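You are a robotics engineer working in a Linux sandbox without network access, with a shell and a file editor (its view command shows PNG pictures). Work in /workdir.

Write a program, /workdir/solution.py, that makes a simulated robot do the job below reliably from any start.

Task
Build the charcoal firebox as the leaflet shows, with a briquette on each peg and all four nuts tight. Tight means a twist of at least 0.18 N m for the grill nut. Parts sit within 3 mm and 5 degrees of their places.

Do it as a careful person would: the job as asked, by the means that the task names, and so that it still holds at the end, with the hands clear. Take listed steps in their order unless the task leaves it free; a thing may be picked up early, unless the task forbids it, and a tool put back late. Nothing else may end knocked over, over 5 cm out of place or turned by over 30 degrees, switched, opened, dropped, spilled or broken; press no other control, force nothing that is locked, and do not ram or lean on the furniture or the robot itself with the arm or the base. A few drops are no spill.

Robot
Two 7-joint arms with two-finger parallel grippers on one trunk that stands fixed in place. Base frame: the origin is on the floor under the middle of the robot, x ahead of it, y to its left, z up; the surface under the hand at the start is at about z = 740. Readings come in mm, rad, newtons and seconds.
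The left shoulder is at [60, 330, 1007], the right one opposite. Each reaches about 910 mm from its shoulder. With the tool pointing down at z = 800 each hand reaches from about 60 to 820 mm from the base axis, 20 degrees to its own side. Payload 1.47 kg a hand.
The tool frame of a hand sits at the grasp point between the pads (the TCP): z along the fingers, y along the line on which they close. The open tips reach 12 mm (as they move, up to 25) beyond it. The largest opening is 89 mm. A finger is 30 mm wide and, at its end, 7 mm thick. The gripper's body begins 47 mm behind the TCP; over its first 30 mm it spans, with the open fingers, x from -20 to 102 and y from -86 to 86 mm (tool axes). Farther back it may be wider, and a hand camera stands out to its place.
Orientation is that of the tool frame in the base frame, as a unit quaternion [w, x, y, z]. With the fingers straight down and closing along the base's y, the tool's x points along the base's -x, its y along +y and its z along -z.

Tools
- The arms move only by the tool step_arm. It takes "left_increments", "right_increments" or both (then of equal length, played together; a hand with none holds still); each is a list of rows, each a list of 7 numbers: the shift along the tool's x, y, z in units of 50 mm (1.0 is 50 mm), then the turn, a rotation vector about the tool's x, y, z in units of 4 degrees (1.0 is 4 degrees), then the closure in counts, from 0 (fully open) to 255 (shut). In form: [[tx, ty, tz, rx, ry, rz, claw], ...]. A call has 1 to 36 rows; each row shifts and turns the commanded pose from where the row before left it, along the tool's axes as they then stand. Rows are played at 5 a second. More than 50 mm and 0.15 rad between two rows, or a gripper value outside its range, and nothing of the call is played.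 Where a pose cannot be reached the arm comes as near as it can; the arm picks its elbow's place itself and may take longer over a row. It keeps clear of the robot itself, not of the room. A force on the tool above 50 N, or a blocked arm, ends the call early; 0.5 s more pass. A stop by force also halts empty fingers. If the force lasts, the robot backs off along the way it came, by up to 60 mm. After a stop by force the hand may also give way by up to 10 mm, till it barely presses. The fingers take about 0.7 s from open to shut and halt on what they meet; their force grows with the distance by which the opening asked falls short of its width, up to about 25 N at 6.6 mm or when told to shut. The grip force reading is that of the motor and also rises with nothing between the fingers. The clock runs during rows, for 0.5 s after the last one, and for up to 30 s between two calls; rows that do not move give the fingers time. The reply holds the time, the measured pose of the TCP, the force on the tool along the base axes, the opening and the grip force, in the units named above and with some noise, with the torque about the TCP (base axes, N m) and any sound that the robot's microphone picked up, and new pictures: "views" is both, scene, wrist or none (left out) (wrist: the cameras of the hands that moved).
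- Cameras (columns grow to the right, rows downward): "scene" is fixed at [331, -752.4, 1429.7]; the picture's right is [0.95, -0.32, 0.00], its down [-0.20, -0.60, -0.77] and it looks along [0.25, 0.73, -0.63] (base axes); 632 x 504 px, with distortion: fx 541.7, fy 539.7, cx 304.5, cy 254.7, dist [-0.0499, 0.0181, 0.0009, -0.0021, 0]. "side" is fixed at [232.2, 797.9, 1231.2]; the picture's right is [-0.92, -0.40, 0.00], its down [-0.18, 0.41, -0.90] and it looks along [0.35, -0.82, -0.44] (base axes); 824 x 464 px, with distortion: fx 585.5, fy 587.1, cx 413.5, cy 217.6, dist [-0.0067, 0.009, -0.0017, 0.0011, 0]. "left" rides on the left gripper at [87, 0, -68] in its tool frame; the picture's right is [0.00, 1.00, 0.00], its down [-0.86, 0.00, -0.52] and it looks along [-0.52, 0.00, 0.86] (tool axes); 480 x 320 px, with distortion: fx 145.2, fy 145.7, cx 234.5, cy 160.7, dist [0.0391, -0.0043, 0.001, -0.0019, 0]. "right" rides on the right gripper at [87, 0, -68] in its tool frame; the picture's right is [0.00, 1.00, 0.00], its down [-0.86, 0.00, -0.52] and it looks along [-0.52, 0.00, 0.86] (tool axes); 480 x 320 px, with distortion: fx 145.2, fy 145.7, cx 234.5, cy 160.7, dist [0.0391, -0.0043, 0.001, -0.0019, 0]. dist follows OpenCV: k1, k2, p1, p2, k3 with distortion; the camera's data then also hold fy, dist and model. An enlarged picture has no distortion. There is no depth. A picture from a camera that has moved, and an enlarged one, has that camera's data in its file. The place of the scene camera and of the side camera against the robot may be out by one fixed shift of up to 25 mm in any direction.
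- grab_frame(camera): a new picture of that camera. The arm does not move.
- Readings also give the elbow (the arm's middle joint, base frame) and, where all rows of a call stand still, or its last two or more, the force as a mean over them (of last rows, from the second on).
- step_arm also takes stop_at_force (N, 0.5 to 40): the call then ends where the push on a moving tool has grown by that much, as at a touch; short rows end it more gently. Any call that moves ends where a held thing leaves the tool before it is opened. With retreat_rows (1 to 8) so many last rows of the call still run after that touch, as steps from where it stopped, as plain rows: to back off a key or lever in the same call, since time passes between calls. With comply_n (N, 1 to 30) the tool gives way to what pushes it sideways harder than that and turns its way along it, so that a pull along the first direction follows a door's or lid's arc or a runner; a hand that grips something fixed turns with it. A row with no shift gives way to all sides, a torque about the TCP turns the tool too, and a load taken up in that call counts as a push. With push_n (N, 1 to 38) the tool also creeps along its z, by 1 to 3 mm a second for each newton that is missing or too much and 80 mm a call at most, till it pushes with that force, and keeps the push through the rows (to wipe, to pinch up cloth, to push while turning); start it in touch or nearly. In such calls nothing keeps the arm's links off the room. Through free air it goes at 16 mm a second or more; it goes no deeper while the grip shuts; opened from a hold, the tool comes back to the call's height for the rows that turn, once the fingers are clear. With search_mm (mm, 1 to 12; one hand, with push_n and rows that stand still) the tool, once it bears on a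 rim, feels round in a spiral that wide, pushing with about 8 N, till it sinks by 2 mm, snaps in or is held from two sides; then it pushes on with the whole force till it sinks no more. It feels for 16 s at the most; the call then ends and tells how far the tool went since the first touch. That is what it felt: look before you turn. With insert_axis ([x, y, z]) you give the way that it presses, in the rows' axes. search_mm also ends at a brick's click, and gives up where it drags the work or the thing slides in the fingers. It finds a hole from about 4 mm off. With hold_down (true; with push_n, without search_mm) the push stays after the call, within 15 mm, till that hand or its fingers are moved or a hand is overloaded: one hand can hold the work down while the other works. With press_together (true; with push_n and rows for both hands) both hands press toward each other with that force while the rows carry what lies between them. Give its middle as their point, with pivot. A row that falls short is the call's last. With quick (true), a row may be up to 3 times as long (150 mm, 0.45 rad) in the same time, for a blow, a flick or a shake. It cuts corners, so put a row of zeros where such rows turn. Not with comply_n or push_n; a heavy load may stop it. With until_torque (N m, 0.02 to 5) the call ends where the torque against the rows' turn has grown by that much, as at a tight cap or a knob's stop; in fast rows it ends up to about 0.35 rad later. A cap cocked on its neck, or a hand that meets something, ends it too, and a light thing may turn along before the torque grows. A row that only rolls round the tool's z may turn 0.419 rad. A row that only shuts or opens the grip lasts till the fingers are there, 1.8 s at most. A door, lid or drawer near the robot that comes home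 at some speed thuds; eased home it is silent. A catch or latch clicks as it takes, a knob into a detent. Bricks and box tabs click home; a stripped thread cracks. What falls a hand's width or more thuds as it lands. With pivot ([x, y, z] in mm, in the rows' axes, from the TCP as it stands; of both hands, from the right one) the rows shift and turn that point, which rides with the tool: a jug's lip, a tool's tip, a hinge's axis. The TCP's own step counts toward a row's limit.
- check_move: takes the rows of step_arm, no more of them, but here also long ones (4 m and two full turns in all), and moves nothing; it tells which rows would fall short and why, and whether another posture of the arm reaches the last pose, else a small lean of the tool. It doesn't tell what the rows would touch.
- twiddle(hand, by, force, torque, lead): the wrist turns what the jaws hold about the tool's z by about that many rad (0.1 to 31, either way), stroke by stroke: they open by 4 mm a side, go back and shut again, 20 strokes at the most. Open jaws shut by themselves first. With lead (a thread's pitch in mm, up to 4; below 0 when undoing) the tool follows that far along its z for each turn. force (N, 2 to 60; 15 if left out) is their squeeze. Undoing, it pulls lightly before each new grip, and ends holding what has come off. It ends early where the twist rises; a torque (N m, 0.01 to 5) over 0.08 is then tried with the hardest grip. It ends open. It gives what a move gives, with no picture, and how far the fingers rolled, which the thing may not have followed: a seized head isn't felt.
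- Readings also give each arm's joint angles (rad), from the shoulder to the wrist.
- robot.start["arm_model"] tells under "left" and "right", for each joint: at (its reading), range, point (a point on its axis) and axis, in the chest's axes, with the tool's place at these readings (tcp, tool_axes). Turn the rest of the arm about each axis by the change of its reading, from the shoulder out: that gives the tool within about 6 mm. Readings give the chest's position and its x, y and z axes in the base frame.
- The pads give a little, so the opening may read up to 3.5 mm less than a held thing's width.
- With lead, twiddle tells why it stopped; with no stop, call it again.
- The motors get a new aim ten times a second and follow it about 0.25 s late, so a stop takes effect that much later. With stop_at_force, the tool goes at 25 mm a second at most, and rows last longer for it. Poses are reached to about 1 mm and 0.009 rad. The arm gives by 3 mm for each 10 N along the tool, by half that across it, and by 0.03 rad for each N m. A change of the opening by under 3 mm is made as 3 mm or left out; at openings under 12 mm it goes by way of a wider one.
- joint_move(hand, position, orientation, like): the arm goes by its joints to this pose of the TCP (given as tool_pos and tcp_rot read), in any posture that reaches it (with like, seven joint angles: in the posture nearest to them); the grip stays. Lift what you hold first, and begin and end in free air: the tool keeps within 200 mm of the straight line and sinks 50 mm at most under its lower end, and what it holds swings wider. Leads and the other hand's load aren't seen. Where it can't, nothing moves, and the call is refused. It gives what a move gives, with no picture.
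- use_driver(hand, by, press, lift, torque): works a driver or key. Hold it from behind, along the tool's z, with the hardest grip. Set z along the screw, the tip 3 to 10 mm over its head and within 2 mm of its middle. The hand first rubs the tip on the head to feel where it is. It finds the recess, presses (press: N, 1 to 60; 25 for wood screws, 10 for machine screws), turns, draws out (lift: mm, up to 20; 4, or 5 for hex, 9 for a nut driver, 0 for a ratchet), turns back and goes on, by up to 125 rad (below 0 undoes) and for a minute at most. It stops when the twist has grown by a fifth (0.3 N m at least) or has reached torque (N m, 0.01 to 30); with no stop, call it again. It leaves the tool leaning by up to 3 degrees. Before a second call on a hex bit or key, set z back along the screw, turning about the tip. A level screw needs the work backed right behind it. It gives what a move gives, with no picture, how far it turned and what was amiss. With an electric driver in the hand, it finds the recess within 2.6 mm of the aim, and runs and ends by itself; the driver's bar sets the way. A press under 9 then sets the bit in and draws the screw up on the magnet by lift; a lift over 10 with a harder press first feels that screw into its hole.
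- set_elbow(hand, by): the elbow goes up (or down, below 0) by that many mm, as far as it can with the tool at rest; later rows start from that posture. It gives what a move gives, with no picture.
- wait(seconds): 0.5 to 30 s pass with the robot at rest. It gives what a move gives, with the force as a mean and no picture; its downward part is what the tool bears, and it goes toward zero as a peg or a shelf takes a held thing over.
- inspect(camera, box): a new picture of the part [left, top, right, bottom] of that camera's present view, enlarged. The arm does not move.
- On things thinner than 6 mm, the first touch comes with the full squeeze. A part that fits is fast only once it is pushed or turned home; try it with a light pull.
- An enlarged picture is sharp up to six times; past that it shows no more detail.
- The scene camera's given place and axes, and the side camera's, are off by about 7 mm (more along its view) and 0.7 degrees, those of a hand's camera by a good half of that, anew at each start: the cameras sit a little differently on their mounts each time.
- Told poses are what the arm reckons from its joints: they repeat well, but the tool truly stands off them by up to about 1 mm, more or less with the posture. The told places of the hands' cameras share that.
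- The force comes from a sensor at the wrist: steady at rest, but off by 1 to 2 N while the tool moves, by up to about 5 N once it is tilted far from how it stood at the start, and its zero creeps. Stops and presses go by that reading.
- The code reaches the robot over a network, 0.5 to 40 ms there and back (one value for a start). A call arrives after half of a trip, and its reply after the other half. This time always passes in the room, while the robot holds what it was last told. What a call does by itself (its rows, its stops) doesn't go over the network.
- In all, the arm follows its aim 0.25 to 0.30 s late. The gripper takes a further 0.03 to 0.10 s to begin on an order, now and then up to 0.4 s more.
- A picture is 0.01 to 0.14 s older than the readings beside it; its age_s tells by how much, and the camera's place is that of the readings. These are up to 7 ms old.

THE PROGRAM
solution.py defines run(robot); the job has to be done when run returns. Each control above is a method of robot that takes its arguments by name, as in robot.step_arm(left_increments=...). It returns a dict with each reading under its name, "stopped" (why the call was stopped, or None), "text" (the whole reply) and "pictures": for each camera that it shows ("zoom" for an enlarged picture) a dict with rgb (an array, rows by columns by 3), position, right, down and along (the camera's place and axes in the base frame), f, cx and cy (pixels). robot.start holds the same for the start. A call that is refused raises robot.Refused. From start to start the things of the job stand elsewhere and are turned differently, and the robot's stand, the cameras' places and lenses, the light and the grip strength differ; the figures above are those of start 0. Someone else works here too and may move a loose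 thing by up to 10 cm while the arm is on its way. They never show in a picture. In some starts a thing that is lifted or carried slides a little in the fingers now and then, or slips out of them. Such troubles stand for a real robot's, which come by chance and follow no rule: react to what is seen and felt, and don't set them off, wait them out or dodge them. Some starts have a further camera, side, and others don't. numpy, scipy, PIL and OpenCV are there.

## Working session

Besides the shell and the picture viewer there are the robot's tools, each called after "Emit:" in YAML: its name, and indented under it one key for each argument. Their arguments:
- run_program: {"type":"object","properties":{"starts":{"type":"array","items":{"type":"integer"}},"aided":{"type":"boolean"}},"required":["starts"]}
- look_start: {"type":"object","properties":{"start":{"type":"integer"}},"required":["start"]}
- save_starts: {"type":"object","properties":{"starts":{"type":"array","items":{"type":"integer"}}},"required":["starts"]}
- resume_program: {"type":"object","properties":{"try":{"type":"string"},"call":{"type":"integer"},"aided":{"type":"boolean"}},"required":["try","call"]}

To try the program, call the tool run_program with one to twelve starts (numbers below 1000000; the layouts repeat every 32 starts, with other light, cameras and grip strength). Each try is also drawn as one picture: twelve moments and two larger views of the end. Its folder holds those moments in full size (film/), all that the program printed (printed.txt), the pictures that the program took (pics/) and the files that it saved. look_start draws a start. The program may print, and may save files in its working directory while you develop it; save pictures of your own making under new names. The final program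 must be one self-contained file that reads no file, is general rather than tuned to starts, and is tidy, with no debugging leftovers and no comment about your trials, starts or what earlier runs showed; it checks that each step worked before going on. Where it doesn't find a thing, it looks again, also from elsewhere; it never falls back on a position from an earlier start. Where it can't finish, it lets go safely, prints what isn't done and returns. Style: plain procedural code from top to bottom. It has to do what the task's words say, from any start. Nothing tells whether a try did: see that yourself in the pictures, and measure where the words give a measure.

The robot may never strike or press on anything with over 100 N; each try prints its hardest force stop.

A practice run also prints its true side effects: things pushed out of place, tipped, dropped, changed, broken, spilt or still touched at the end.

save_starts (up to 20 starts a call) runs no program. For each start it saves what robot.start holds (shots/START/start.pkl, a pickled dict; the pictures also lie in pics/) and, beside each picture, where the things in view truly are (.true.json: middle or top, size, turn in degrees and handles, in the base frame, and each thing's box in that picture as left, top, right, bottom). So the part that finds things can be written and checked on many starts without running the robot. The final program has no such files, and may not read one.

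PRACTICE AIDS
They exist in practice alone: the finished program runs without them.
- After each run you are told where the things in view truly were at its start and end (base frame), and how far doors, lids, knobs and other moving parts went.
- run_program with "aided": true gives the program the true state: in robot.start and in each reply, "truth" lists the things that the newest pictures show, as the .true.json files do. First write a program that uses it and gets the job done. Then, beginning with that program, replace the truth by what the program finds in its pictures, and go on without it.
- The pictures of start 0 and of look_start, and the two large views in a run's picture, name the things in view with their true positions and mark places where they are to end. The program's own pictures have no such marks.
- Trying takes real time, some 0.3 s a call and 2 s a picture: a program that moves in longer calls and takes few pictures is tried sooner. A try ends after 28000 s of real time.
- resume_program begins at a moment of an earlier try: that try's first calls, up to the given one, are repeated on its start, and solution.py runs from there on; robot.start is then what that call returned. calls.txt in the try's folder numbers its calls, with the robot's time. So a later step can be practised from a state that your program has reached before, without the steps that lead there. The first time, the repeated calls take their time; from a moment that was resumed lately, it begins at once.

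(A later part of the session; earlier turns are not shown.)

```bash
cd /workdir; cat src/50_vision.py src/55_finding.py
```

```text
# ---------------------------------------------------------------- pictures

CAMERA = frame((87, 0, -68), np.array([[0, -0.8572, -0.515], [1, 0, 0], [0, -0.515, 0.8572]]))
MOUNT = {hand: frame() for hand in HANDS}   # how each camera truly sits, against its told place


def photo(hand, box):
    picture = dict(command("inspect", camera=hand, box=[int(round(b)) for b in box])["pictures"]["zoom"])
    axes = Rotation.from_matrix(np.c_[picture["right"], picture["down"], picture["along"]]).as_matrix()
    picture.update(hand=hand, told=frame(picture["position"], axes), shift=np.zeros(3),
                   hands=[s for h in HANDS for s in placed_solids(screen(opening(h)), tool(h))])
    return developed(picture)


def developed(picture):
    picture["soft"] = cv2.GaussianBlur(np.sqrt(picture["rgb"].astype(np.float32) / 255), (0, 0), 0.8)
    picture["maps"] = {}
    return picture


def photo_of(hand, points, margin=12.0):
    """An enlarged picture that just holds these points."""
    lens = LINK["lenses"][hand]
    seen = apply(inverse(tool(hand) @ CAMERA @ MOUNT[hand]), points)
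    depth = seen[:, 2:].clip(20)
    slopes, pad = seen[:, :2] / depth, margin / depth
    size = vec(480, 320)
    low = ((slopes - pad).min(0) * lens["f"] + (lens["cx"], lens["cy"])).clip(0, size)
    high = ((slopes + pad).max(0) * lens["f"] + (lens["cx"], lens["cy"])).clip(0, size)
    half = size / 2 * np.clip(((high - low) / size).max(), 1 / 6, 1)
    middle = ((low + high) / 2).clip(half, size - half)
    return photo(hand, [*(middle - half), *(middle + half)])


def camera(picture):
    return shifted(picture["told"] @ MOUNT[picture["hand"]], picture["shift"])


def pixels(picture, seen):
    """Where points, given in the camera's frame, show in the picture."""
    return seen[..., :2] / seen[..., 2:].clip(1) * picture["f"] + (picture["cx"], picture["cy"])


def project(picture, points):
    return pixels(picture, apply(inverse(camera(picture)), points))


def inside(picture, uv, border=3):
    height, width = picture["rgb"].shape[:2]
    return (uv[..., 0] > border) & (uv[..., 0] < width - 1 - border) & \
           (uv[..., 1] > border) & (uv[..., 1] < height - 1 - border)


def in_the_way(eye, part, others):
    """Those of the others that may hide some of the part."""
    ray = centre(part) - eye
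    near = []
    for other in others:
        share = np.clip((centre(other) - eye) @ ray / (ray @ ray), 0, 1)
        if np.linalg.norm(eye + share * ray - centre(other)) < other["radius"] + share * part["radius"]:
            near.append(other)
    return near


def visible_edges(part, picture, blockers, every=1):
    """The points of the part's edges that the picture shows, and the edges' directions there."""
    T, edges, eye = part["pose"], part["edges"], camera(picture)[:3, 3]
    own_eye = apply(inverse(T), eye)
    rays = unit(own_eye - edges[:, :3])
    facing = np.sum(edges[:, 6:9] * rays, 1) > 0, np.sum(edges[:, 9:12] * rays, 1) > 0
    shown = np.where(edges[:, 12] > 0, facing[0] ^ facing[1], facing[0] | facing[1])
    edges = edges[shown & (np.abs(np.sum(edges[:, 3:6] * rays, 1)) < 0.985)][::every]
    edges = edges[inside(picture, project(picture, apply(T, edges[:, :3])))]
    edges = edges[~hidden(edges[:, :3], own_eye, part["solids"])]
    return edges[~hidden(apply(T, edges[:, :3]), eye, blockers)]


def blockers_of(part, picture, parts=()):
    others = in_the_way(camera(picture)[:3, 3], part, without(THINGS, part, *parts) + without(parts, part))
    return picture["hands"] + solids_of(others)


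def outline(part, picture, edges):
    """Edge points in the camera's frame, their pixels, and the pixel directions across the edges."""
    T = inverse(camera(picture)) @ part["pose"]
    seen = apply(T, edges[:, :3])
    uv = pixels(picture, seen)
    along = unit(pixels(picture, apply(T, edges[:, :3] + 0.1 * edges[:, 3:6])) - uv)
    return seen, uv, along[:, ::-1] * (-1, 1)


def nearest_edges(picture, uv, across, reach):
    """How far (pixels) the likeliest edge lies from each point, and how much it counts."""
    steps = np.linspace(-2.5 * reach, 2.5 * reach, max(15, int(5 * reach) | 1))
    contrast = 0
    for aside, sign in itertools.product((-2, 0, 2), (-1, 1)):
        at = (uv + aside * across[:, ::-1] * (1, -1))[:, None] + (steps[:, None] + 0.7 * sign) * across[:, None]
        contrast += sign / 3 * cv2.remap(picture["soft"], at.astype(np.float32), None, cv2.INTER_LINEAR,
                                         borderMode=cv2.BORDER_REPLICATE)
    size = np.linalg.norm(contrast, axis=2)
    before, here, after = size[:, :-2], size[:, 1:-1], size[:, 2:]
    worth = (here >= before) * (here > after) * (here > 0.008) * here / (here + 0.03) \
        * np.exp(-0.5 * (steps[1:-1] / reach) ** 2)
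    best = np.arange(len(uv)), worth.argmax(1)
    fine = 0.5 * (before - after)[best] / np.minimum((before - 2 * here + after)[best], -1e-9)
    return steps[1:-1][best[1]] + fine.clip(-1, 1) * (steps[1] - steps[0]), worth[best]


def doubt(shift, twist, axes=np.eye(3)):
    """The weight of a guessed pose that may be out by so many mm and degrees along these axes."""
    weight = np.zeros((6, 6))
    weight[:3, :3] = axes @ np.diag(np.broadcast_to(shift, 3) ** -2.0) @ axes.T
    weight[3:, 3:] = axes @ np.diag(np.radians(np.broadcast_to(twist, 3)) ** -2.0) @ axes.T
    return weight


def fit(parts, doubts, pictures, reaches=(4, 2.5, 1.5, 1, 1), loose=0.5, mounts=False):
    """Moves the parts till their edges lie on those in the pictures.

    Each camera may stand off its told place by about loose mm; with mounts, the way that the
    cameras sit on the hands is fitted too.
    """
    first_shift, first_mount = 6 * len(parts), 6 * len(parts) + 3 * len(pictures)
    prior = block_diag(*doubts, *[np.eye(3) / s ** 2 for s in np.broadcast_to(loose, len(pictures))],
                       *[doubt(8, 0.8) if mounts else doubt(1e-4, 1e-4)] * 2)
    moved = np.zeros(len(prior))
    for picture in pictures:
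        picture["shift"] = np.zeros(3)
    for reach in reaches:
        slopes, misses, worths = [np.zeros((0, len(prior)))], [np.zeros(0)], [np.zeros(0)]
        for (i, part), (k, picture) in itertools.product(enumerate(parts), enumerate(pictures)):
            edges = visible_edges(part, picture, blockers_of(part, picture, parts))
            if len(edges) < 6:
                continue
            seen, uv, across = outline(part, picture, edges)
            miss, worth = nearest_edges(picture, uv, across, reach)
            pull = np.c_[across, -np.sum(across * seen[:, :2], 1) / seen[:, 2]] * picture["f"] / seen[:, 2:]
            push = pull @ camera(picture)[:3, :3].T
            mount = first_mount + 6 * HANDS.index(picture["hand"])
            slope = np.zeros((len(edges), len(prior)))
            slope[:, 6 * i:6 * i + 6] = np.c_[push, np.cross(apply(part["pose"], edges[:, :3]) - centre(part), push)]
            slope[:, first_shift + 3 * k:first_shift + 3 * k + 3] = -push
            slope[:, mount:mount + 6] = -np.c_[pull, np.cross(seen, pull)]
            slopes.append(slope)
            misses.append(miss)
            worths.append(worth)
        slope, miss, worth = np.concatenate(slopes), np.concatenate(misses), np.concatenate(worths)
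        step = np.zeros(len(prior))
        for _ in range(6):
            left = miss - slope @ step
            weight = worth / (1 + (2 * left / reach) ** 2) / reach
            step += np.linalg.solve(slope.T @ (slope * weight[:, None]) + prior,
                                    slope.T @ (weight * left) - prior @ (moved + step))
        moved += step
        for i, part in enumerate(parts):
            R, pivot = turn(step[6 * i + 3:6 * i + 6]), centre(part)
            part["pose"] = frame(pivot + step[6 * i:6 * i + 3] - R @ pivot, R) @ part["pose"]
        for k, picture in enumerate(pictures):
            picture["shift"] = moved[first_shift + 3 * k:first_shift + 3 * k + 3].copy()
        for hand, change in zip(HANDS, step[first_mount:].reshape(2, 6)):
            MOUNT[hand] = MOUNT[hand] @ frame(change[:3], turn(change[3:]))


def support(part, pictures, parts=()):
    """How well the pictures bear out the part's pose, from 0 to 1."""
    worths = [np.zeros(10)]
    for picture in pictures:
        edges = visible_edges(part, picture, blockers_of(part, picture, parts))
        if len(edges):
            worths.append(nearest_edges(picture, *outline(part, picture, edges)[1:], 1.0)[1])
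    return np.concatenate(worths).mean()


def edge_map(picture, slack):
    """For eight directions, how strong an edge runs within slack pixels of each pixel."""
    if slack not in picture["maps"]:
        du, dv = (cv2.Sobel(picture["soft"], -1, *order, scale=0.18) for order in ((1, 0), (0, 1)))
        whole = np.sum(du * du + dv * dv, 2) + 1e-9
        layers = []
        for a in np.arange(8) * np.pi / 8:
            share = np.sum((du * math.cos(a) + dv * math.sin(a)) ** 2, 2) / whole
            layer = (np.sqrt(whole) / (np.sqrt(whole) + 0.04) * share ** 4).astype(np.float32)
            layer = cv2.dilate(layer, cv2.getStructuringElement(cv2.MORPH_ELLIPSE, (2 * slack + 1,) * 2))
            layers.append(cv2.GaussianBlur(layer, (0, 0), 0.5 * slack + 0.3))
        picture["maps"][slack] = np.array(layers)
    return picture["maps"][slack]


def best_poses(part, poses, shifts, pictures, step, keep=3, most=90):
    """Tries each pose with each shift against the pictures' edges; returns the best ones."""
    blockers = [blockers_of(part, picture) for picture in pictures]
    found = []
    for pose in poses:
        trial = dict(part, pose=pose)
        total, count = np.zeros(len(shifts)), np.full(len(shifts), 15.0)
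        for picture, in_front in zip(pictures, blockers):
            edges = visible_edges(trial, picture, in_front, 1 + len(part["edges"]) // (2 * most))
            if len(edges) < 4:
                continue
            seen, _, across = outline(trial, picture, edges)
            layer = np.round(np.arctan2(across[:, 1], across[:, 0]) * 8 / np.pi).astype(int) % 8
            maps = edge_map(picture, int(np.clip(round(0.5 * step * picture["f"] / seen[:, 2].mean()), 1, 8)))
            uv = pixels(picture, seen + (shifts @ camera(picture)[:3, :3])[:, None])
            shown = inside(picture, uv)
            at = np.round(uv * shown[..., None]).astype(int)
            total += np.sum(maps[layer, at[..., 1], at[..., 0]] * shown, 1)
            count += shown.sum(1)
        best = np.argmax(total / count)
        found.append((total[best] / count[best], shifted(pose, shifts[best])))
    return [pose for _, pose in sorted(found, key=lambda pair: -pair[0])[:keep]]


def grid(step, *halves, axes=np.eye(3)):
    """Shifts on a grid that reaches so far to either side along each axis."""
    ranges = [np.arange(-(half // step), half // step + 1) * step for half in halves]
    return np.stack(np.meshgrid(*ranges), -1).reshape(-1, 3) @ axes.T


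# ---------------------------------------------------------------- finding things

FIELD = np.stack(np.meshgrid(np.arange(200.0, 1000, 4), np.arange(-640.0, 780, 4), indexing="ij"), -1)
ON_TABLE = np.ones(FIELD.shape[:2], bool)
ON_LEVEL = doubt((20, 20, 0.2), (0.05, 0.05, 5))
WOOD = {}      # the table's tints, as each hand's camera sees them


def tints(picture):
    """For each pixel: red against blue, red against green, and brightness, as logarithms."""
    red, green, blue = np.moveaxis(np.log(cv2.GaussianBlur(picture["rgb"].astype(np.float32), (0, 0), 1.0) + 4), 2, 0)
    return np.stack([red - blue, red - green, (red + green + blue) / 3], -1)


def colours(picture):
    """Which pixels have each of the parts' colours."""
    if "colours" not in picture:
        warm, red, bright = np.moveaxis(tints(picture) - WOOD[picture["hand"]], 2, 0)
        wooden = (np.abs(warm) < 0.15) & (np.abs(red) < 0.1)
        bright = bright - np.median(bright[wooden] if wooden.any() else bright)
        grey = (warm < -0.26) & (red > -0.45)
        picture["colours"] = {"dark": grey & (bright < -0.25), "light": grey & (bright > -0.4), "wood": wooden,
                              "steel": (warm < -0.17) & (red > -0.45) & (bright > -0.6),
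                              "red": red > 0.2, "yellow": (warm > 0.3) & (red < 0.12), "teal": red < -0.5}
    return picture["colours"]


def silhouette(picture, solids):
    mask = np.zeros(picture["rgb"].shape[:2], np.uint8)
    for _, corners in solids:
        seen = apply(inverse(camera(picture)), corners)
        if seen[:, 2].min() > 10:
            cv2.fillConvexPoly(mask, cv2.convexHull(np.round(pixels(picture, seen)).astype(np.int32)), 1)
    return mask


def votes(colour, height, pictures):
    """For each spot of the field, how many of the pictures show an unknown thing of this colour there."""
    points = np.concatenate([FIELD, np.full(FIELD.shape[:2] + (1,), height)], 2)
    shown, coloured = np.zeros(FIELD.shape[:2]), np.zeros(FIELD.shape[:2])
    for picture in pictures:
        known = silhouette(picture, picture["hands"] + solids_of([t for t in THINGS if t["colour"]]))
        known = cv2.dilate(known, np.ones((5, 5)))
        uv = project(picture, points).astype(np.float32)
        weight = inside(picture, uv) * unit(camera(picture)[:3, 3] - points)[..., 2].clip(0) ** 6
        coloured += weight * cv2.remap((colours(picture)[colour] & (known == 0)).astype(np.float32), uv, None,
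                                       cv2.INTER_LINEAR)
        shown += weight
    return coloured / (shown + 0.02) * ON_TABLE


def colour_share(part, pictures):
    """How much of the part's silhouette has the part's colour."""
    hits, count = 0, 1
    for picture in pictures:
        front = [t for t in in_the_way(camera(picture)[:3, 3], part, without(THINGS, part)) if t["colour"]]
        mask = silhouette(picture, solids_of([part])) > silhouette(picture, picture["hands"] + solids_of(front))
        hits, count = hits + colours(picture)[part["colour"]][mask].sum(), count + mask.sum()
    return hits / count


def ground(spot):
    """The height of the table or the board at this spot."""
    boards = solids_of(named("rack") + named("board"))
    return TABLE + 8 if boards and distances(vec([*spot[:2], TABLE + 4]), boards)[0] < 5 else TABLE


def resting(name, R, spot, level):
    """The pose in which the part, turned by R, stands on this level with its middle over the spot."""
    model = KINDS[name]
    return frame((*(spot[:2] - (R @ model["middle"])[:2]), level - (model["corners"] @ R[2]).min()), R)


def spun(tilts, period, step):
    return [rot_z(a) @ R for R in tilts for a in np.arange(0, period, step)]


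def leaning(turns, angle):
    return [L @ R for L in (rot_x(angle), rot_x(-angle), rot_y(angle), rot_y(-angle)) for R in turns]


# How each part may lie, how wide it shows from above, and how high its colour lies over the table.
LEVEL = [np.eye(3)]
LYING = {
    "hearth": (spun(LEVEL, 90, 3), 150, 26),
    "grate": (spun(LEVEL, 90, 5), 90, 18),
    "ash pan": (spun(LEVEL, 90, 5), 90, 14),
    "grill": (spun(LEVEL, 180, 3), 130, 22),
    "briquette": (spun(LEVEL, 60, 10) + leaning(spun(LEVEL, 60, 15), 17)
                  + spun([rot_y(90)], 180, 10), 34, 30),
    "nut": (LEVEL + leaning(LEVEL, 22) + spun([rot_x(90)], 360, 20) + [rot_x(180)], 22, 14),
    "slide": (spun([rot_x(65), rot_x(80), rot_x(93), rot_x(-90), rot_x(0)], 360, 8), 45, 16),
    "front panel": (spun(LEVEL + [rot_x(-90), rot_x(85)], 360, 5), 60, 35),
    "side panel": (spun(LEVEL, 180, 5) + spun([rot_x(90)], 180, 5), 80, 5),
    "post": (spun([rot_x(90)], 360, 6), 24, 14),
}


def best_pictures(point, pictures, count=3):
    showing = [p for p in pictures if inside(p, project(p, point), 8)]
    return sorted(showing, key=lambda p: -unit(camera(p)[:3, 3] - point)[2])[:count]


def settle(name, poses, pictures):
    """Fits the part from each of these poses; returns the fit that the pictures bear out best."""
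    parts = [thing(name, pose) for pose in poses]
    for part in parts:
        fit([part], [doubt((8, 8, 3), 10)], pictures, (4, 3, 2, 1.5, 1, 1))
        part["support"] = support(part, pictures)
    return max(parts, key=lambda part: part["support"])


def find_at(name, spot, pictures, span):
    """The best fit of such a part within span of the spot, however it lies."""
    level = TABLE + 19 if name == "grill" else TABLE if name == "hearth" else ground(spot)
    poses = [resting(name, R, spot, level) for R in LYING[name][0]]
    poses = best_poses(thing(name, poses[0]), poses, grid(3.0, span, span, 0), pictures[:2], 3.0, keep=6)
    return settle(name, poses, pictures)


def find(name, pictures, count=1, at_once=3):
    """Looks for so many more parts of this kind in the pictures; adds them to THINGS and returns them."""
    _, width, height = LYING[name]
    found, doubtful, tried = [], [], np.zeros(FIELD.shape[:2], bool)
    for _ in range(count + 4):
        vote = votes(KINDS[name]["colour"], TABLE + height, pictures)
        vote = (cv2.GaussianBlur(vote, (0, 0), width / 14) - 0.8 * cv2.GaussianBlur(vote, (0, 0), width / 6)) * ~tried
        if len(found) == count or vote.max() < 0.06:
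            break
        spot = FIELD[np.unravel_index(vote.argmax(), vote.shape)]
        tried |= np.linalg.norm(FIELD - spot, axis=2) < 0.6 * width
        views = best_pictures(vec(*spot, TABLE + height), pictures, at_once)
        if views:
            part = find_at(name, spot, views, 9 + 0.15 * width)
            part["share"] = colour_share(part, views)
            TRACE.append(part)
            if part["support"] > 0.52 and part["share"] > 0.5:
                found.append(part)
                THINGS.append(part)
            elif part["support"] > 0.4 and part["share"] > 0.2:
                doubtful.append(part)
    for part in sorted(doubtful, key=lambda part: -part["support"]):
        if len(found) < count and all(np.linalg.norm(centre(part) - centre(p)) > 0.8 * width for p in named(name)):
            found.append(part)
            THINGS.append(part)
    return found


def patch(vote, size):
    """The spots of the field in those patches of the vote that have room for this size (mm by mm)."""
    labels = cv2.connectedComponents((vote > 0.5).astype(np.uint8))[1]
    cores = cv2.erode((labels > 0).astype(np.uint8), np.ones((size[0] // 4, size[1] // 4)), borderValue=0)
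    return FIELD[np.isin(labels, labels[cores > 0])]


def find_table(pictures):
    for hand in HANDS:
        WOOD[hand] = np.median([np.median(tints(p), (0, 1)) for p in pictures if p["hand"] == hand], 0)
    wood = FIELD[cv2.medianBlur((votes("wood", TABLE, pictures) > 0.5).astype(np.uint8), 11) > 0]
    ON_TABLE[:] = ((FIELD > wood.min(0) + (-40, 8)) & (FIELD < wood.max(0) - (0, 8))).all(2)


def find_clutter(pictures):
    """Adds the leaflet and the cloth to THINGS, as things to keep clear of."""
    paper = patch(cv2.blur(votes("light", TABLE, pictures), (15, 1)) * (FIELD[..., 0] > 500), (12, 200))
    if len(paper):
        near = paper[:, 0].min()
        foot = paper[paper[:, 0] < near + 40, 1]
        wedge = plate(vec([near - 6, 0], [near + 250, 0], [near + 250, 260], [near + 200, 260]),
                      foot.min() - 10, foot.max() + 10, "")
        THINGS.append({"name": "leaflet", "pose": frame(TABLE * UP), **kind(wedge, colour="light", spacing=8.0)})
    cloth = patch(votes("teal", TABLE + 25, pictures), (24, 24))
    if len(cloth):
        rim = cv2.approxPolyDP(cv2.convexHull(cloth.astype(np.float32)), 4, True)[:, 0]
        heap = [prism(rim.mean(0) + (rim - rim.mean(0)) * size, 0, top, "") for size, top in ((0.9, 25), (0.7, 75))]
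        THINGS.append({"name": "cloth", "pose": frame(TABLE * UP), **kind(*heap, spacing=4.0)})


def find_near(name, poses, pictures, span, weight):
    """Fits a thing that has to stand near one of these poses; adds it to THINGS if it is there."""
    part = thing(name, poses[0])
    views = best_pictures(centre(part), pictures, 4)
    step = max(2.0, span / 14)
    part["pose"] = best_poses(part, poses, grid(step, span, span, 0), views, step, keep=1)[0]
    fit([part], [weight], views, (3, 2, 1.5, 1, 1) if span else (1.5, 1))
    part["support"] = support(part, views); part["share"] = 0
    TRACE.append(part)
    if part["support"] > 0.25:
        THINGS.append(part)
    return part


def facing_robot(part):
    """The part's pose set level on the table, with its front to the robot."""
    yaw = wrap(heading(part["pose"][:, 0]) + 90, 90 if part["name"] == "hearth" else 180) - 90
    return frame((*part["pose"][:2, 3], TABLE), rot_z(yaw))


def named(name):
    return [part for part in THINGS if part["name"] == name]


def find_rack(pictures):
    """The rack, known by the red panel in it, and the panels and posts that stand in its slots."""
    red = cv2.GaussianBlur(votes("red", TABLE + 45, pictures), (0, 0), 6)
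    guess = frame((*FIELD[np.unravel_index(red.argmax(), red.shape)], TABLE), rot_z(-90)) @ frame((45, 10, 0))
    guesses = [guess @ frame(R=rot_z(a)) for a in np.arange(-6, 6.1, 1.5)]
    rack = find_near("rack", guesses, pictures, 56.0, ON_LEVEL)["pose"]
    for name, y in zip(["front panel"] + ["side panel"] * 3, PANEL_SLOTS):
        find_near(name, [rack @ frame((-45, y, 8), rot_x(a)) for a in (0, -2, 2)], pictures, 0, doubt(0.5, 0.5))
    for y in POST_SLOTS:
        find_near("post", [rack @ frame((105, y, 10))], pictures, 0, doubt(0.5, 0.5))


def find_board(pictures):
    """The grill and the board that it lies on."""
    for grill in find("grill", pictures):
        guesses = [facing_robot(grill) @ frame((55, -60, 0), rot_z(a)) for a in range(-7, 8)]
        find_near("board", guesses, pictures, 20.0, ON_LEVEL)


TRACE = []
```

```bash
cd /workdir; cat src/60_grips.py src/70_handling.py src/80_building.py src/85_survey.py
```

```text
# ---------------------------------------------------------------- grips

ACROSS, ALONG = vec(1, 0, 0), vec(0, 1, 0)
HOVER = 45.0


def grips(width, axis, point, leans, depths, toward=-UP, margin=7.0, cost=0.0):
    """Ways to hold a part: closing along axis, the fingertips so deep beyond the point, at each lean."""
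    ways = []
    for lean, side, (rank, depth) in itertools.product(leans, (1, -1), enumerate(depths)):
        y, z = side * axis, turn(math.radians(lean) * axis) @ toward
        ways.append({"pose": frame(vec(*point) + z * (depth - tip_reach(width)), np.c_[np.cross(y, z), y, z]),
                     "width": width, "margin": margin, "cost": cost + 3 * rank + 0.1 * abs(lean)})
    return ways


def both_ways(*leans):
    return sorted({sign * lean for lean in leans for sign in (1, -1)}, key=abs)


GRIPS = {
    "ash pan": grips(2, ALONG, (0, -44, 12), both_ways(0, 8), (6, 4)),
    "grate": grips(78.8, unit(vec(1, 1, 0)), (0, 0, 26), both_ways(0, 10, 20), (10, 6), margin=5),
    "briquette": grips(33, ACROSS, (0, 0, 30), both_ways(0, 10, 20, 30, 40), (9, 4, -1))
    + grips(38, ALONG, (0, 0, 22), both_ways(30, 45, 60, 90), (10, 5), cost=15),
    "post": grips(18, ACROSS, (0, 0, 88), both_ways(0, 8, 16, 24, 32), (14,))
    + grips(18, ACROSS, (0, 0, 70), both_ways(45, 55), (4, 1, -2), cost=20),
    "side panel": grips(2, ALONG, (0, 0, 76), both_ways(0, 8, 16, 24), (12,), margin=8),
    "front panel": grips(2, ALONG, (0, 0, 76), both_ways(0, 8, 16, 24), (12,), margin=8),
    "slide": grips(14, ACROSS, (0, -11, 43), (35, 45, 55, 70), (3, 1, -1, -3), margin=6)
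    + grips(64, ACROSS, (0, 0, 28), both_ways(0, 12, 24, 36), (9, 7, 5, 3), toward=-ALONG, cost=10),
    "grill": grips(43.2, ALONG, (0, 0, 2.5), both_ways(0, 8), (5,), margin=3.2),
    "nut": grips(25.5, ACROSS, (0, 0, 8), both_ways(0, 15, 30, 45, 60, 90, 135, 180), (4.5, 2), margin=6),
}


def strain(hand, T, rise):
    """A cost for working at this pose and so far above it; infinite where the arm cannot."""
    lean, roll = lean_and_roll(hand, T)
    lean, spare = math.degrees(np.linalg.norm(lean)), min(spare_reach(hand, T), spare_reach(hand, shifted(T, rise * UP)))
    if lean > 57 or spare < 6 or abs(roll - 180) > 150 or np.hypot(*wrist(hand, T)[:2]) < 190:
        return math.inf
    return 0.2 * lean + 0.03 * abs(roll - 180) + 0.2 * max(0.0, abs(roll - 180) - 115) + 0.6 * max(0.0, 25 - spare)


def easiest(hand, way, poses, margins, around, rise):
    """Of these poses of a part, the one best served by this grip: (cost, pose, opening)."""
    best = (math.inf, None, None)
    strains = [strain(hand, pose @ way["pose"], rise) for pose in poses]
    for i in np.argsort(strains):
        for rank, margin in enumerate(margins):
            if strains[i] + 3 * rank < best[0]:
                T, width = poses[i] @ way["pose"], min(max(way["width"] + 2 * margin, 13), FULL_OPENING)
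                room = min(clearance(T, gripper(width), around), clearance(T, gripper(way["width"]), around),
                           clearance(shifted(T, 15 * UP), gripper(width), around))
                if room > 0.8:
                    best = min(best, (strains[i] + 3 * rank + 5 * max(0.0, 3.5 - room), poses[i], width),
                               key=lambda choice: choice[0])
    return best


def fits_round(part, way):
    """Whether the open fingers can take this grip without touching the part itself."""
    lifted = dict(part, pose=frame(2 * TABLE * UP))
    return clearance(lifted["pose"] @ way["pose"], gripper(way["width"] + 6), surroundings([lifted])) > 0.8


def plan_move(part, goals, rise, hands=HANDS):
    """The best hand and grip to take the part from where it is to one of the goals, or None."""
    around = surroundings(without(THINGS, part))
    starts = [part["pose"] @ S for S in part["alike"]]
    plan = {"cost": math.inf}
    for way, hand in itertools.product(sorted(GRIPS[part["name"]], key=lambda way: way["cost"]), hands):
        if way["cost"] >= plan["cost"] or not fits_round(part, way):
            continue
        if min(strain(hand, goal @ way["pose"], rise) for goal in goals) == math.inf:
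            continue
        margins = sorted({way["margin"], min(way["margin"], 4.0)}, reverse=True)
        taking, start, width = easiest(hand, way, starts, margins, around, HOVER)
        if way["cost"] + taking < plan["cost"]:
            leaving, goal, _ = easiest(hand, way, goals, [3.0], around, rise)
            if way["cost"] + taking + leaving < plan["cost"]:
                plan = {"cost": way["cost"] + taking + leaving, "hand": hand, "way": way, "start": start,
                        "goal": goal, "opening": width}
    return plan if plan["cost"] < math.inf else None


# ---------------------------------------------------------------- handling parts

def set_opening(hand, width):
    CLAW[hand] = float(np.clip(round((FULL_OPENING - width) / 0.35), 0, 255))
    command("step_arm", **{hand + "_increments": still(hand)})


def shut(hand):
    CLAW[hand] = 255.0
    command("step_arm", **{hand + "_increments": still(hand, 2)})


def feel(hand, goal, step, limit):
    """Goes straight to the goal in short rows; returns whether a push of so many newtons ended that."""
    stopped = play({hand: line(hand, tool(hand), goal, step)}, stop_at_force=limit)
    say("feel", hand, stopped, np.round(tool(hand)[:3, 3] - goal[:3, 3], 1), force(hand))
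    return bool(stopped)


def adjust(hand, goal):
    """Brings the tool to a nearby pose as exactly as the arm can."""
    for _ in range(3):
        distance, angle = gap(tool(hand), goal)
        if distance < 0.35 and angle < 0.25:
            break
        if play({hand: line(hand, tool(hand), goal, 8.0) + [goal]}):
            raise Trouble(f"the {hand} hand met something")
        say("adjust", np.round(gap(tool(hand), goal), 2))


def back_off(hand, height):
    play({hand: line(hand, tool(hand), within_reach(hand, shifted(tool(hand), height * UP)), 15.0)})


def park(hand):
    side = 1 if hand == "left" else -1
    travel({hand: frame((330, 400 * side, 1010), downward(180 - 20 * side))})


def make_room(hand, *spots):
    """Sends the other hand away if it is near one of the spots where this hand is to work."""
    other = OTHER[hand]
    side = 1 if other == "left" else -1
    for spot in spots:
        away = tool(other)[:3, 3] - spot
        if np.hypot(*away[:2]) < 260 or away[1] * side < 60:
            park(other)
            return


def corners(part):
    return apply(part["pose"], part["corners"])


def view_of(hand, part, wanted, facing=None):
    """Goes where the hand's camera sees the part from about that direction, and takes a picture."""
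    travel({hand: viewpoint(hand, centre(part), wanted, 170 + part["radius"], facing, seen_through=[part])})
    return photo_of(hand, corners(part), 18)


def refit(part, pictures, span=6.0):
    """Fits a loose part afresh near its known place; returns whether the pictures show it there."""
    others = without(THINGS, part)
    THINGS[:] = others
    turns = [turn(np.radians(v)) for v in grid(1, 1, 1, 0) * (2 if "panel" in part["name"] else 0)]
    poses = [part["pose"] @ frame(R=R) for R in turns[:1 if "panel" not in part["name"] else None]]
    poses = best_poses(part, poses, grid(1.5, span, span, 3), pictures, 1.5, keep=2) + [part["pose"]]
    trials = [settle(part["name"], poses, pictures)]
    if part["name"] in ("briquette", "nut", "slide") and len(pictures) > 1:
        trials.append(find_at(part["name"], centre(part), pictures, span + 3))
    best = max(trials, key=lambda trial: trial["support"])
    THINGS.append(part)
    say("refit", part["name"], [round(t["support"], 2) for t in trials], np.round(centre(best) - centre(part), 1), fmt(best["pose"]))
    show("refit", pictures, [best], [part])
    if best["support"] > 0.42:
        part["pose"] = best["pose"]
    return best["support"] > 0.42


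def examine(hand, part, facing=None):
    """Looks at a loose part closely from two sides; returns the pictures."""
    toward_arm = heading(LINK[hand] - centre(part))
    sides = [direction(toward_arm + 70, 25), direction(toward_arm - 70, 25)]
    if part["name"] == "slide":
        edge = heading(part["pose"][:3, 0])
        sides = [direction(edge + 90, 45), direction(edge - 90, 45)]
    make_room(hand, centre(part))
    pictures = [view_of(hand, part, side, facing) for side in sides]
    if not refit(part, pictures):
        raise Lost(part)
    return pictures


def take(part, plan, pictures):
    """Picks the part up as planned, after a last look at it from just above."""
    hand, way = plan["hand"], plan["way"]
    part["pose"] = plan["start"]
    make_room(hand, centre(part))
    set_opening(hand, plan["opening"])
    travel({hand: shifted(part["pose"] @ way["pose"], HOVER * UP)})
    last = photo_of(hand, corners(part))
    pictures = [p for p in pictures if p["hand"] == hand] + [last]
    fit([part], [doubt(1.5, 1.5)], pictures, (3, 2, 1.5, 1), [1.0] * (len(pictures) - 1) + [0.1])
    say("last look", round(support(part, [last]), 2), np.round(gap(part["pose"], plan["start"]), 1))
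    show("last", [last], [part])
    if support(part, [last]) < 0.33:
        raise Lost(part)
    grasp = part["pose"] @ way["pose"]
    adjust(hand, shifted(grasp, (HOVER - 10) * UP))
    if feel(hand, shifted(grasp, 5 * UP), 5.0, 7) or feel(hand, grasp, 1.7, 7):
        back_off(hand, HOVER)
        raise Lost(part)
    shut(hand)
    say("shut", opening(hand), way["width"])
    if not -3.5 < opening(hand) - way["width"] < 2.5 or opening(hand) < 0.9:
        set_opening(hand, plan["opening"])
        back_off(hand, HOVER)
        raise Lost(part)
    grip = inverse(tool(hand)) @ part["pose"]
    grip[1, 3] = inverse(way["pose"])[1, 3] if gap(grip, inverse(way["pose"]))[1] < 0.01 else grip[1, 3]
    part.update(grip=inverse(way["pose"]), width=opening(hand), way=way)
    HELD[hand] = part
    feel(hand, shifted(tool(hand), 24 * UP), 4.0, 18)
    back_off(hand, 25)
    check_grip(hand, [photo_of(hand, corners(part), 25)])


def still_held(hand):
    part = HELD[hand]
    if opening(hand) < max(part["width"] - 7, 0.5 * part["width"]):
        del HELD[hand]
        raise Lost(part)


def check_grip(hand, pictures):
    """Measures how the part sits in the fingers: it may have slid or turned between the pads."""
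    still_held(hand)
    part, T = HELD[hand], tool(hand)
    pad = T @ frame((0, 0, tip_reach(opening(hand)) - 10))
    turned = [pad @ frame(R=rot_y(a)) @ inverse(pad) @ part["pose"] for a in range(-42, 43, 3)]
    shifts = grid(1.5, 24, 0, 27, axes=T[:3, :3])
    trials = [dict(part, pose=pose) for pose in [part["pose"]] + best_poses(part, turned, shifts, pictures, 1.5)]
    THINGS[:] = without(THINGS, part)
    loose = [0.05 if p["hand"] == hand else 1.0 for p in pictures]
    for trial in trials:
        fit([trial], [doubt((1.5, 0.7, 1.5), (1.0, 1.5, 1.0), T[:3, :3])], pictures, (4, 3, 2, 1.5, 1), loose)
        trial["support"] = support(trial, pictures) + (0.06 if trial is trials[0] else 0)
    THINGS.append(part)
    best = max(trials, key=lambda trial: trial["support"])
    slip = inverse(pad) @ best["pose"] @ inverse(part["pose"]) @ pad
    say("grip", [round(t["support"], 2) for t in trials], np.round(slip[:3, 3], 1), np.round(np.degrees(rotvec(slip[:3, :3])), 1))
    part.update(pose=best["pose"], grip=inverse(T) @ best["pose"])
    show("grip", pictures, [part])


def let_go(hand, margin=3.0):
    part = HELD.pop(hand)
    set_opening(hand, max(part["way"]["width"] + 2 * margin, 13))
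    return part


# ---------------------------------------------------------------- building

# How far above its seat each part first meets what guides it, and what that is.
ENTRY = {"ash pan": 4, "grate": 7, "briquette": 26, "post": 14, "side panel": 90, "front panel": 90, "slide": 42,
         "grill": 16, "nut": 11.6}
GUIDES = {"grate": "ash pan", "briquette": "grate", "side panel": "post", "front panel": "post",
          "slide": "front panel", "grill": "post", "nut": "post"}


def hearth():
    return named("hearth")[0]


def built():
    return [part for part in THINGS if "place" in part]


def follow_hearth():
    """What is built goes where the hearth goes."""
    for part in built():
        part["pose"] = hearth()["pose"] @ part["sits"]


def guides_of(name, place):
    guides = [part for part in built() if part["name"] == GUIDES.get(name)]
    reach = {"nut": 10, "side panel": 70, "front panel": 70}.get(name, 100)
    return [part for part in guides if np.linalg.norm((part["place"] - place)[:2, 3]) < reach]


def guided(place, guides):
    """The place in the room, shifted and turned as far as its guides stand off theirs."""
    base = hearth()["pose"]
    if not guides:
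        return base @ place
    due, found = [], []
    for part in guides:
        top = part["corners"][part["corners"][:, 2] > part["corners"][:, 2].max() - 45]
        due.append(apply(nearest_alike(part, base @ part["place"], part["pose"]), top)[:, :2] @ (1, 1j))
        found.append(apply(part["pose"], top)[:, :2] @ (1, 1j))
    due, found = np.concatenate(due), np.concatenate(found)
    R = rot_z(np.angle(np.vdot(due - due.mean(), found - found.mean()), deg=True))
    shift = vec(found.mean().real, found.mean().imag, 0) - R @ vec(due.mean().real, due.mean().imag, 0)
    return frame(shift, R) @ base @ place


def watch(hand, part, goal, rise):
    """Sets the other hand's camera where it sees this hand's part go in, from the side."""
    other, seat = OTHER[hand], goal @ inverse(part["grip"])
    sideways = seat[:3, 1] * np.sign(seat[:3, 1] @ (LINK[other] - seat[:3, 3]))
    wanted = heading(sideways) + np.clip(wrap(heading(LINK[other] - seat[:3, 3]) - heading(sideways)), -25, 25)
    target = goal[:3, 3] + (ENTRY.get(part["name"], 0) + 15) * UP
    working = [hand_as_thing(shifted(seat, height * UP), part["width"], 10.0) for height in (0, rise, rise + 80)]
    travel({other: viewpoint(other, target, direction(wanted, 55), 330, avoid=working)})


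def line_up(hand, goal, guides):
    """Measures the held part and its place together in pictures of both hands."""
    part = HELD[hand]
    entry = goal[:3, 3] + ENTRY[part["name"]] * UP
    frame_points = np.concatenate([corners(part), entry + grid(45, 45, 45, 0)])
    pictures = [photo_of(h, frame_points) for h in (hand, OTHER[hand])]
    check_grip(hand, pictures)
    locate_build(pictures, guides, hand)
    return pictures


def locate_build(pictures, guides, hand):
    base, held = hearth(), [HELD[hand]] if hand in HELD else []
    before = base["pose"]
    loose = [0.05 if p["hand"] == hand else 1.0 for p in pictures]
    fit([base], [doubt((3, 3, 1), (0.1, 0.1, 1))], pictures, (8, 5, 3, 2, 1.5), loose)
    follow_hearth()
    fit([base] + guides + held, [doubt((1, 1, 1), (0.1, 0.1, 0.5))] + [doubt(1, 1)] * len(guides)
        + [doubt((1, 0.7, 1), 1, tool(hand)[:3, :3])] * len(held), pictures, (4, 3, 2, 1.5, 1, 1), loose)
    for part in guides:
        part["sits"] = inverse(base["pose"]) @ part["pose"]
    follow_hearth()
    for part in held:
        part["grip"] = inverse(tool(hand)) @ part["pose"]
    say("build", np.round(gap(before, base["pose"]), 2), [round(support(p, pictures), 2) for p in [base] + guides + held],
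        np.round(pictures[-1]["shift"], 1), [np.round((p["sits"] - p["place"])[:3, 3], 1) for p in guides])
    show("build", pictures, [base] + guides + held)


def lower(hand, entry, seat):
    """Lowers the held part from its entry to its seat; returns by how much it stopped short."""
    back = inverse(HELD[hand]["grip"])
    depth = entry[2, 3] - seat[2, 3]
    adjust(hand, shifted(entry, 4 * UP) @ back)
    marks = [(shifted(entry, -min(7, depth) * UP), 1.2)]
    marks += [(shifted(seat, 4 * UP), 4.0)] * (depth > 14) + [(shifted(seat, -2 * UP), 1.0)]
    for pose, step in marks:
        if feel(hand, pose @ back, step, 6):
            break
    return HELD[hand]["pose"][2, 3] - seat[2, 3]


def put_in(hand, place, goal):
    part, name = HELD[hand], HELD[hand]["name"]
    guides, rise = guides_of(name, place), ENTRY[name] + 22
    watch(hand, part, goal, rise)
    travel({hand: shifted(goal, rise * UP) @ inverse(part["grip"])})
    line_up(hand, goal, guides)
    entry = shifted(nearest_alike(part, guided(place, guides), goal), ENTRY[name] * UP)
    seat = nearest_alike(part, guided(place, [] if "panel" in name else guides), goal)
    short = lower(hand, entry, seat)
    say("short", round(short, 1))
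    let_go(hand)
    back_off(hand, 45)
    part.update(place=place, sits=inverse(hearth()["pose"]) @ seat, pose=seat)
    pictures = [photo_of(h, corners(part), 30) for h in (hand, OTHER[hand])]
    locate_build(pictures, [part], hand)


def install(name, place):
    goals = [hearth()["pose"] @ place @ S for S in KINDS[name]["alike"]]
    loose = [part for part in named(name) if "place" not in part]
    part = min(loose, key=lambda part: centre(part)[0])
    plan = plan_move(part, goals, ENTRY[name] + 22)
    pictures = examine(plan["hand"], part, plan["start"] @ plan["way"]["pose"])
    plan = plan_move(part, goals, ENTRY[name] + 22, [plan["hand"]])
    say("plan", name, plan["hand"], round(plan["cost"], 1), plan["opening"], fmt(plan["start"] @ plan["way"]["pose"] @ frame(R=DOWN)), fmt(plan["goal"] @ plan["way"]["pose"] @ frame(R=DOWN)))
    take(part, plan, pictures)
    put_in(plan["hand"], place, plan["goal"])


# ---------------------------------------------------------------- getting ready

OVERHEAD = rot_y(-16) @ downward(180)
WIDE = [115, 35, 355, 195]


def look_down(spots, height=1140.0):
    """Wide pictures from above; spots gives, for each hand, the point to look down on."""
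    travel({hand: within_reach(hand, frame(vec(*spot, height) - OVERHEAD @ CAMERA[:3, 3], OVERHEAD), 15)
            for hand, spot in spots.items()})
    return [photo(hand, WIDE) for hand in spots]


def survey():
    stations = [((470, 470), (480, -90)), ((730, 450), (740, -100)), ((730, 180), (760, -370)),
                ((470, 180), (480, -370))]
    return [picture for spots in stations for picture in look_down(dict(zip(HANDS, spots)))]


def calibrate(overview):
    """Finds how the cameras sit on the hands, from the hearth seen at three turns of each wrist."""
    base, pictures = hearth(), []
    base["pose"] = facing_robot(base)
    for hand, side in zip(HANDS, (1, -1)):
        make_room(hand, centre(base))
        for azimuth, slant, yaw in ((90, 28, 90), (180, 10, 180), (180, 35, 270)):
            travel({hand: viewpoint(hand, centre(base), direction(azimuth * side, slant), 300,
                                    frame(R=downward(yaw * side)))})
            pictures.append(photo_of(hand, corners(base), 25))
    fit([base], [ON_LEVEL], pictures, (16, 12, 8, 6, 4, 2.5, 1.5, 1), mounts=True)
    fit([base], [ON_LEVEL], pictures + overview, (3, 2, 1.5, 1, 1), mounts=True)
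    return pictures


def get_ready():
    overview = survey()
    find_table(overview)
    find_clutter(overview)
    find("hearth", overview, at_once=1)
    close_ups = calibrate(overview)
    find_rack(overview)
    find_board(overview)
    fixed = named("hearth") + named("rack") + named("board")
    fit(fixed, [ON_LEVEL] * len(fixed), close_ups + overview, (3, 2, 1.5, 1, 1), mounts=True)
    for name, count in (("ash pan", 1), ("grate", 1), ("briquette", 4), ("slide", 1), ("nut", 4)):
        find(name, overview, count)
```

```bash
cd /workdir; cat dev/dbg.py dev/t7.py dev/t8.py dev/lib.py dev/s3.py dev/build.sh dev/mos.py; ls runs/011_start26 runs/012_start26; cat runs/011_start26/log.txt
```

```text
import pickle, time, traceback
np.set_printoptions(precision=2,suppress=True,linewidth=200,legacy='1.25')
LOG=[]; COUNT=[0]
_command=command
def command(name,**a):
    COUNT[0]+=1
    return _command(name,**a)
def say(*a):
    with open('log.txt','a') as f: print('%4d %6.1f'%(COUNT[0],READING.get('t',0)),*a,file=f)
def fmt(T): return '%s tilt %.1f yaw %.1f'%(np.round(T[:3,3],1),angle_between(T[:3,2],UP),heading((turn(-swing(UP,T[:3,2]))@T[:3,:3])[:,0]))
def show(tag,pictures,parts,skip=()):
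    ims=[]; keep=list(THINGS); THINGS[:]=without(THINGS,*skip)
    for p in pictures:
        im=(255*(p['rgb'][...,::-1]/255.)**.6).astype(np.uint8).copy()
        for part in parts:
            e=visible_edges(part,p,blockers_of(part,p,parts))
            for u in project(p,apply(part['pose'],e[:,:3])):
                cv2.circle(im,tuple(np.round(u*16).astype(int)),9,(0,255,0) if part['colour']=='red' else (0,0,255),-1,cv2.LINE_AA,4)
        ims.append(im)
    THINGS[:]=keep
    cv2.imwrite('v%04d_%s.jpg'%(COUNT[0],tag),np.hstack(ims),[1,88])
def dump(tag):
    pickle.dump(dict(THINGS=THINGS,MOUNT=MOUNT,CLAW=CLAW,HELD=HELD,WOOD=WOOD,ON_TABLE=ON_TABLE,count=COUNT[0]),open('state_%04d.pkl'%COUNT[0],'wb')); say('STATE',tag)
def restore(path):
    D=pickle.load(open(path,'rb'))
    for t in D['THINGS']:
        if t['name'] in KINDS: t.update(KINDS[t['name']])
    THINGS[:]=D['THINGS']; MOUNT.update(D['MOUNT']); CLAW.update(D['CLAW']); HELD.update(D['HELD']); WOOD.update(D['WOOD']); ON_TABLE[:]=D['ON_TABLE']; COUNT[0]=D['count']
def connect(robot):
    LINK.update(robot=robot,left=vec(60,330,1007),right=vec(60,-330,1007)); READING.update(robot.start); CLAW.update(left=0,right=0)
    P=robot.start.get('pictures',{}); LINK['lenses']={h:P.get(h,{'f':145.2,'cx':234.5,'cy':160.7}) for h in HANDS}
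def run(robot):
    connect(robot)
    try:
        get_ready(); dump('ready')
        for name,place in STEPS[:4]:
            install(name,place); dump(name)
    except Exception:
        say(traceback.format_exc()); print(traceback.format_exc()[-600:])
def run(robot):
    connect(robot)
    h='left'; G=frame((560,150,900),downward(180)); travel({h:G})
    cmd=G.copy()
    def mv(tag,d,n=1,**o):
        nonlocal cmd
        poses=[shifted(cmd,vec(*d)*(k+1)/n) for k in range(n)]
        command('step_arm',left_increments=rows_along(cmd,poses,0.),**o); cmd=poses[-1]
        say(tag,np.round(tool(h)[:3,3]-cmd[:3,3],2),np.round(np.degrees(rotvec(tool(h)[:3,:3]@cmd[:3,:3].T)),2))
    for k in range(3): mv('zero',(0,0,0))
    command('wait',seconds=1); say('wait',np.round(tool(h)[:3,3]-cmd[:3,3],2))
    for k in range(6): mv('z-1',(0,0,-1))
    for k in range(6): mv('z-10/8',(0,0,-10),8,stop_at_force=6)
    for k in range(6): mv('x.3',(.3,0,0))
    for k in range(3): mv('x-.3',(-.3,0,0))
    for k in range(4): mv('zero4',(0,0,0),4)
    for k in range(3): mv('z+20',(0,0,20),3)
import sys,glob,pickle,json,time
sys.path.insert(0,'/workdir/dev')
from mos import mosaic
for _f in sorted(glob.glob("/workdir/src/*.py")): exec(compile(open(_f).read(),_f,'exec'))
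np.set_printoptions(precision=2,suppress=True,linewidth=170)
def bright(rgb,g=0.6): return (255*(rgb[...,::-1]/255.)**g).astype(np.uint8)
def overlay(picture,parts,scale=1.0,label=None):
    im=cv2.resize(bright(picture['rgb']),None,fx=scale,fy=scale,interpolation=cv2.INTER_CUBIC)
    for part in parts:
        if not len(part['edges']): continue
        e=visible_edges(part,picture,blockers_of(part,picture,parts))
        for u in project(picture,apply(part['pose'],e[:,:3])):
            cv2.circle(im,tuple(np.round(((u+.5)*scale-.5)*16).astype(int)),9,(0,255,0) if part['colour']=='red' else (0,0,255),-1,cv2.LINE_AA,4)
    if label: cv2.putText(im,label,(3,14),0,0.45,(0,255,255),1)
    return im
def show(ims,cols=3,out='/workdir/pics/a.png'): cv2.imwrite(out,mosaic(ims,cols))
def fmt(T): return '%s tilt %.1f yaw %.1f'%(np.round(T[:3,3],1),angle_between(T[:3,2],UP),heading((turn(-swing(UP,T[:3,2]))@T[:3,:3])[:,0]))
LINK.update(left=vec(60,330,1007),right=vec(60,-330,1007))
NAMES={'cast iron hearth':'hearth','corner post':'post','draft slide':'slide','fire grate':'grate','hex briquette':'briquette'}
def surveys(): return sorted(glob.glob('/workdir/runs/009_*/survey.pkl')+glob.glob('/workdir/runs/010_*/survey.pkl'))
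def load(f):
    D=pickle.load(open(f,'rb')); THINGS.clear()
    for h in HANDS: MOUNT[h]=frame()
    for p in D['survey']+D['cal']: developed(p)
    D['truth']=list({(t['name'],tuple(t['centre'])):dict(t,name=NAMES.get(t['name'],t['name'])) for t in D['truth']}.values())
    D['start']=f.split('start')[-1].split('/')[0]
    return D
def truthcal(D):
    H=[t for t in D['truth'] if t['name']=='hearth'][0]
    h=thing('hearth',frame((*H['centre'][:2],740),rot_z(H['yaw'])))
    for p in D['cal']+D['survey']: p['shift']=np.zeros(3)
    fit([h],[doubt((30,30,.5),(.1,.1,10))],D['cal'],(16,12,8,6,4,2.5,1.5,1,1),mounts=True)
    return h,H
def ortho(pics,z=748,step=2.0,box=(230,1000,-620,760)):
    x,y=np.meshgrid(np.arange(box[1],box[0],-step),np.arange(box[3],box[2],-step),indexing='ij')
    P=np.stack([x,y,np.full_like(x,z)],-1); best=np.full(x.shape,1e9); out=np.zeros(x.shape+(3,),np.uint8)
    for p in pics:
        uv=project(p,P).astype(np.float32); d=np.linalg.norm(P[...,:2]-camera(p)[:2,3],axis=2); ok=inside(p,uv)&(d<best)
        out[ok]=cv2.remap(bright(p['rgb']),uv,None,cv2.INTER_LINEAR)[ok]; best[ok]=d[ok]
    return out
from lib import *
def detect(D):
    S=D['survey']; ON_TABLE[:]=True; TRACE.clear()
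    for p in S+D['cal']: p['shift']=np.zeros(3)
    t=time.time(); find_table(S); find_clutter(S); h=find('hearth',S,1,1)[0]; T=[time.time()-t]
    h['pose']=facing_robot(h); lv=doubt((30,30,.3),(.1,.1,10))
    fit([h],[lv],D['cal'],(16,12,8,6,4,2.5,1.5,1),mounts=True)
    fit([h],[lv],D['cal']+S,(3,2,1.5,1,1),mounts=True); m0={k:MOUNT[k].copy() for k in HANDS}
    t=time.time(); find_rack(S); find_board(S); big=named('hearth')+named('rack')+named('board')
    fit(big,[lv]*len(big),D['cal']+S,(3,2,1.5,1,1),mounts=True); T.append(time.time()-t)
    for n,c in (('ash pan',1),('grate',1),('briquette',4),('slide',1),('nut',4)):
        t=time.time(); find(n,S,c); T.append(time.time()-t)
    return T
if __name__=='__main__':
  ims=[]
  sel=sys.argv[1:]
  for f in surveys():
    D=load(f)
    if sel and D['start'] not in sel: continue
    T=detect(D); out=[]
    for t in D['truth']:
        c=[p for p in named(t['name'])]
        if not c: out.append('MISSING '+t['name']); continue
        p=min(c,key=lambda p:np.linalg.norm(centre(p)-t['centre'])); e=np.linalg.norm(centre(p)-t['centre']); ti=angle_between(p['pose'][:3,2],UP)
        if t['name']=='briquette': ti=min(ti,180-ti)
        if e>3 or abs(ti-t['tilt'])>4: out.append('%s err %.1f tilt %.0f/%d'%(t['name'],e,ti,t['tilt']))
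    print(D['start'],np.round(T,1),out,'nuts',[(int(centre(p)[2]),int(angle_between(p['pose'][:3,2],UP))) for p in named('nut')])
    print('   ',' '.join('%s%s %.2f/%.2f'%('' if any(p is q for q in THINGS) else '!',p['name'][:3],p['support'],p['share']) for p in TRACE if p['support']<.48 or not any(p is q for q in THINGS)))
    if sel: ims+=[overlay(p,THINGS) for p in D['survey']]
  if ims: show(ims,4)
#!/bin/sh
# build.sh [extra dev files...] : src + extras -> solution.py
cd /workdir && cat src/*.py "$@" > solution.py && python -c "
s=open('solution.py').read().rstrip('\n')+'\n'; open('solution.py','w').write(s); compile(s,'solution.py','exec'); print(s.count('\n'),'lines')"
import sys,cv2,numpy as np
def mosaic(ims,cols,scale=1.0,labels=None):
    h=max(i.shape[0] for i in ims); w=max(i.shape[1] for i in ims)
    rows=-(-len(ims)//cols); M=np.zeros((rows*h,cols*w,3),np.uint8)
    for k,i in enumerate(ims):
        i=i.copy()
        if labels: cv2.putText(i,str(labels[k]),(3,14),0,0.5,(0,255,255),1)
        M[k//cols*h:k//cols*h+i.shape[0],k%cols*w:k%cols*w+i.shape[1]]=i
    return M if scale==1 else cv2.resize(M,None,fx=scale,fy=scale,interpolation=cv2.INTER_AREA if scale<1 else cv2.INTER_CUBIC)
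if __name__=='__main__':
    out,cols,scale=sys.argv[1],int(sys.argv[2]),float(sys.argv[3]); fs=sys.argv[4:]
    cv2.imwrite(out,mosaic([cv2.imread(f) for f in fs],cols,scale,[f.split('/')[-1][:-4] for f in fs]))
runs/011_start26:
calls.txt
film
film.png
log.txt
pics
printed.txt
solution.py
state_0025.pkl
v0030_refit.jpg
v0033_last.jpg
v0042_grip.jpg
v0046_build.jpg
v0046_grip.jpg

runs/012_start26:
calls.txt
film
film.png
pics
printed.txt
solution.py
  25   40.5 STATE ready
  30   58.5 refit ash pan [0.62] [-0.2 -0.6  0.7] [537.3  -4.8 748.2] tilt 0.2 yaw 90.0
  30   58.5 plan ash pan left 4.6 16.0 [537.3  39.1 780.7] tilt 0.2 yaw -180.0 [520.4 193.6 798.6] tilt 0.1 yaw 179.8
  33   61.8 last look 0.73 [0.3 0.1]
  34   63.0 adjust [0.86 0.11]
  35   63.9 adjust [0.72 0.14]
  36   64.9 adjust [0.87 0.5 ]
  37   66.7 feel left None [-0.8  0.2 -0.6] [-0.1 -0.2  0.3]
  38   67.8 feel left None [ 0.4 -0.1  1.1] [-0.3 -0.4  0.1]
  39   69.0 shut 2.2 2
  40   70.7 feel left None [ 0.4  0.3 -0.4] [-0.1  0.1 -1.5]
  42   71.7 grip [0.56, 0.71, 0.53, 0.6] [-0.1 -0.3  1.4] [ 1.5  0.  -0.1]
  46   77.7 grip [0.75, 0.69, 0.69, 0.69] [ 0.2  0.1 -0.3] [ 0.5 -0.   0.1]
  46   77.7 build [0.17 0.04] [0.58, 0.69] [0.2 0.5 0.1] []
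  47   80.0 adjust [0.57 0.23]
  48   80.9 adjust [0.74 0.32]
  49   81.9 adjust [0.63 0.35]
  49   81.9 Traceback (most recent call last):
  File "solution.py", line 1467, in run
    install(name,place); dump(name)
    ~~~~~~~^^^^^^^^^^^^
  File "solution.py", line 1380, in install
    put_in(plan["hand"], place, plan["goal"])
    ~~~~~~^^^^^^^^^^^^^^^^^^^^^^^^^^^^^^^^^^^
  File "solution.py", line 1362, in put_in
    short = lower(hand, entry, seat)
  File "solution.py", line 1347, in lower
    marks += [(shifted(seat, 4 * UP), 4.0)] * (depth > 14) + [(shifted(seat, -2 * UP), 1.0)]
             ~~~~~~~~~~~~~~~~~~~~~~~~~~~~~~~^~~~~~~~~~~~~~
TypeError: can't multiply sequence by non-int of type 'numpy.bool'
```

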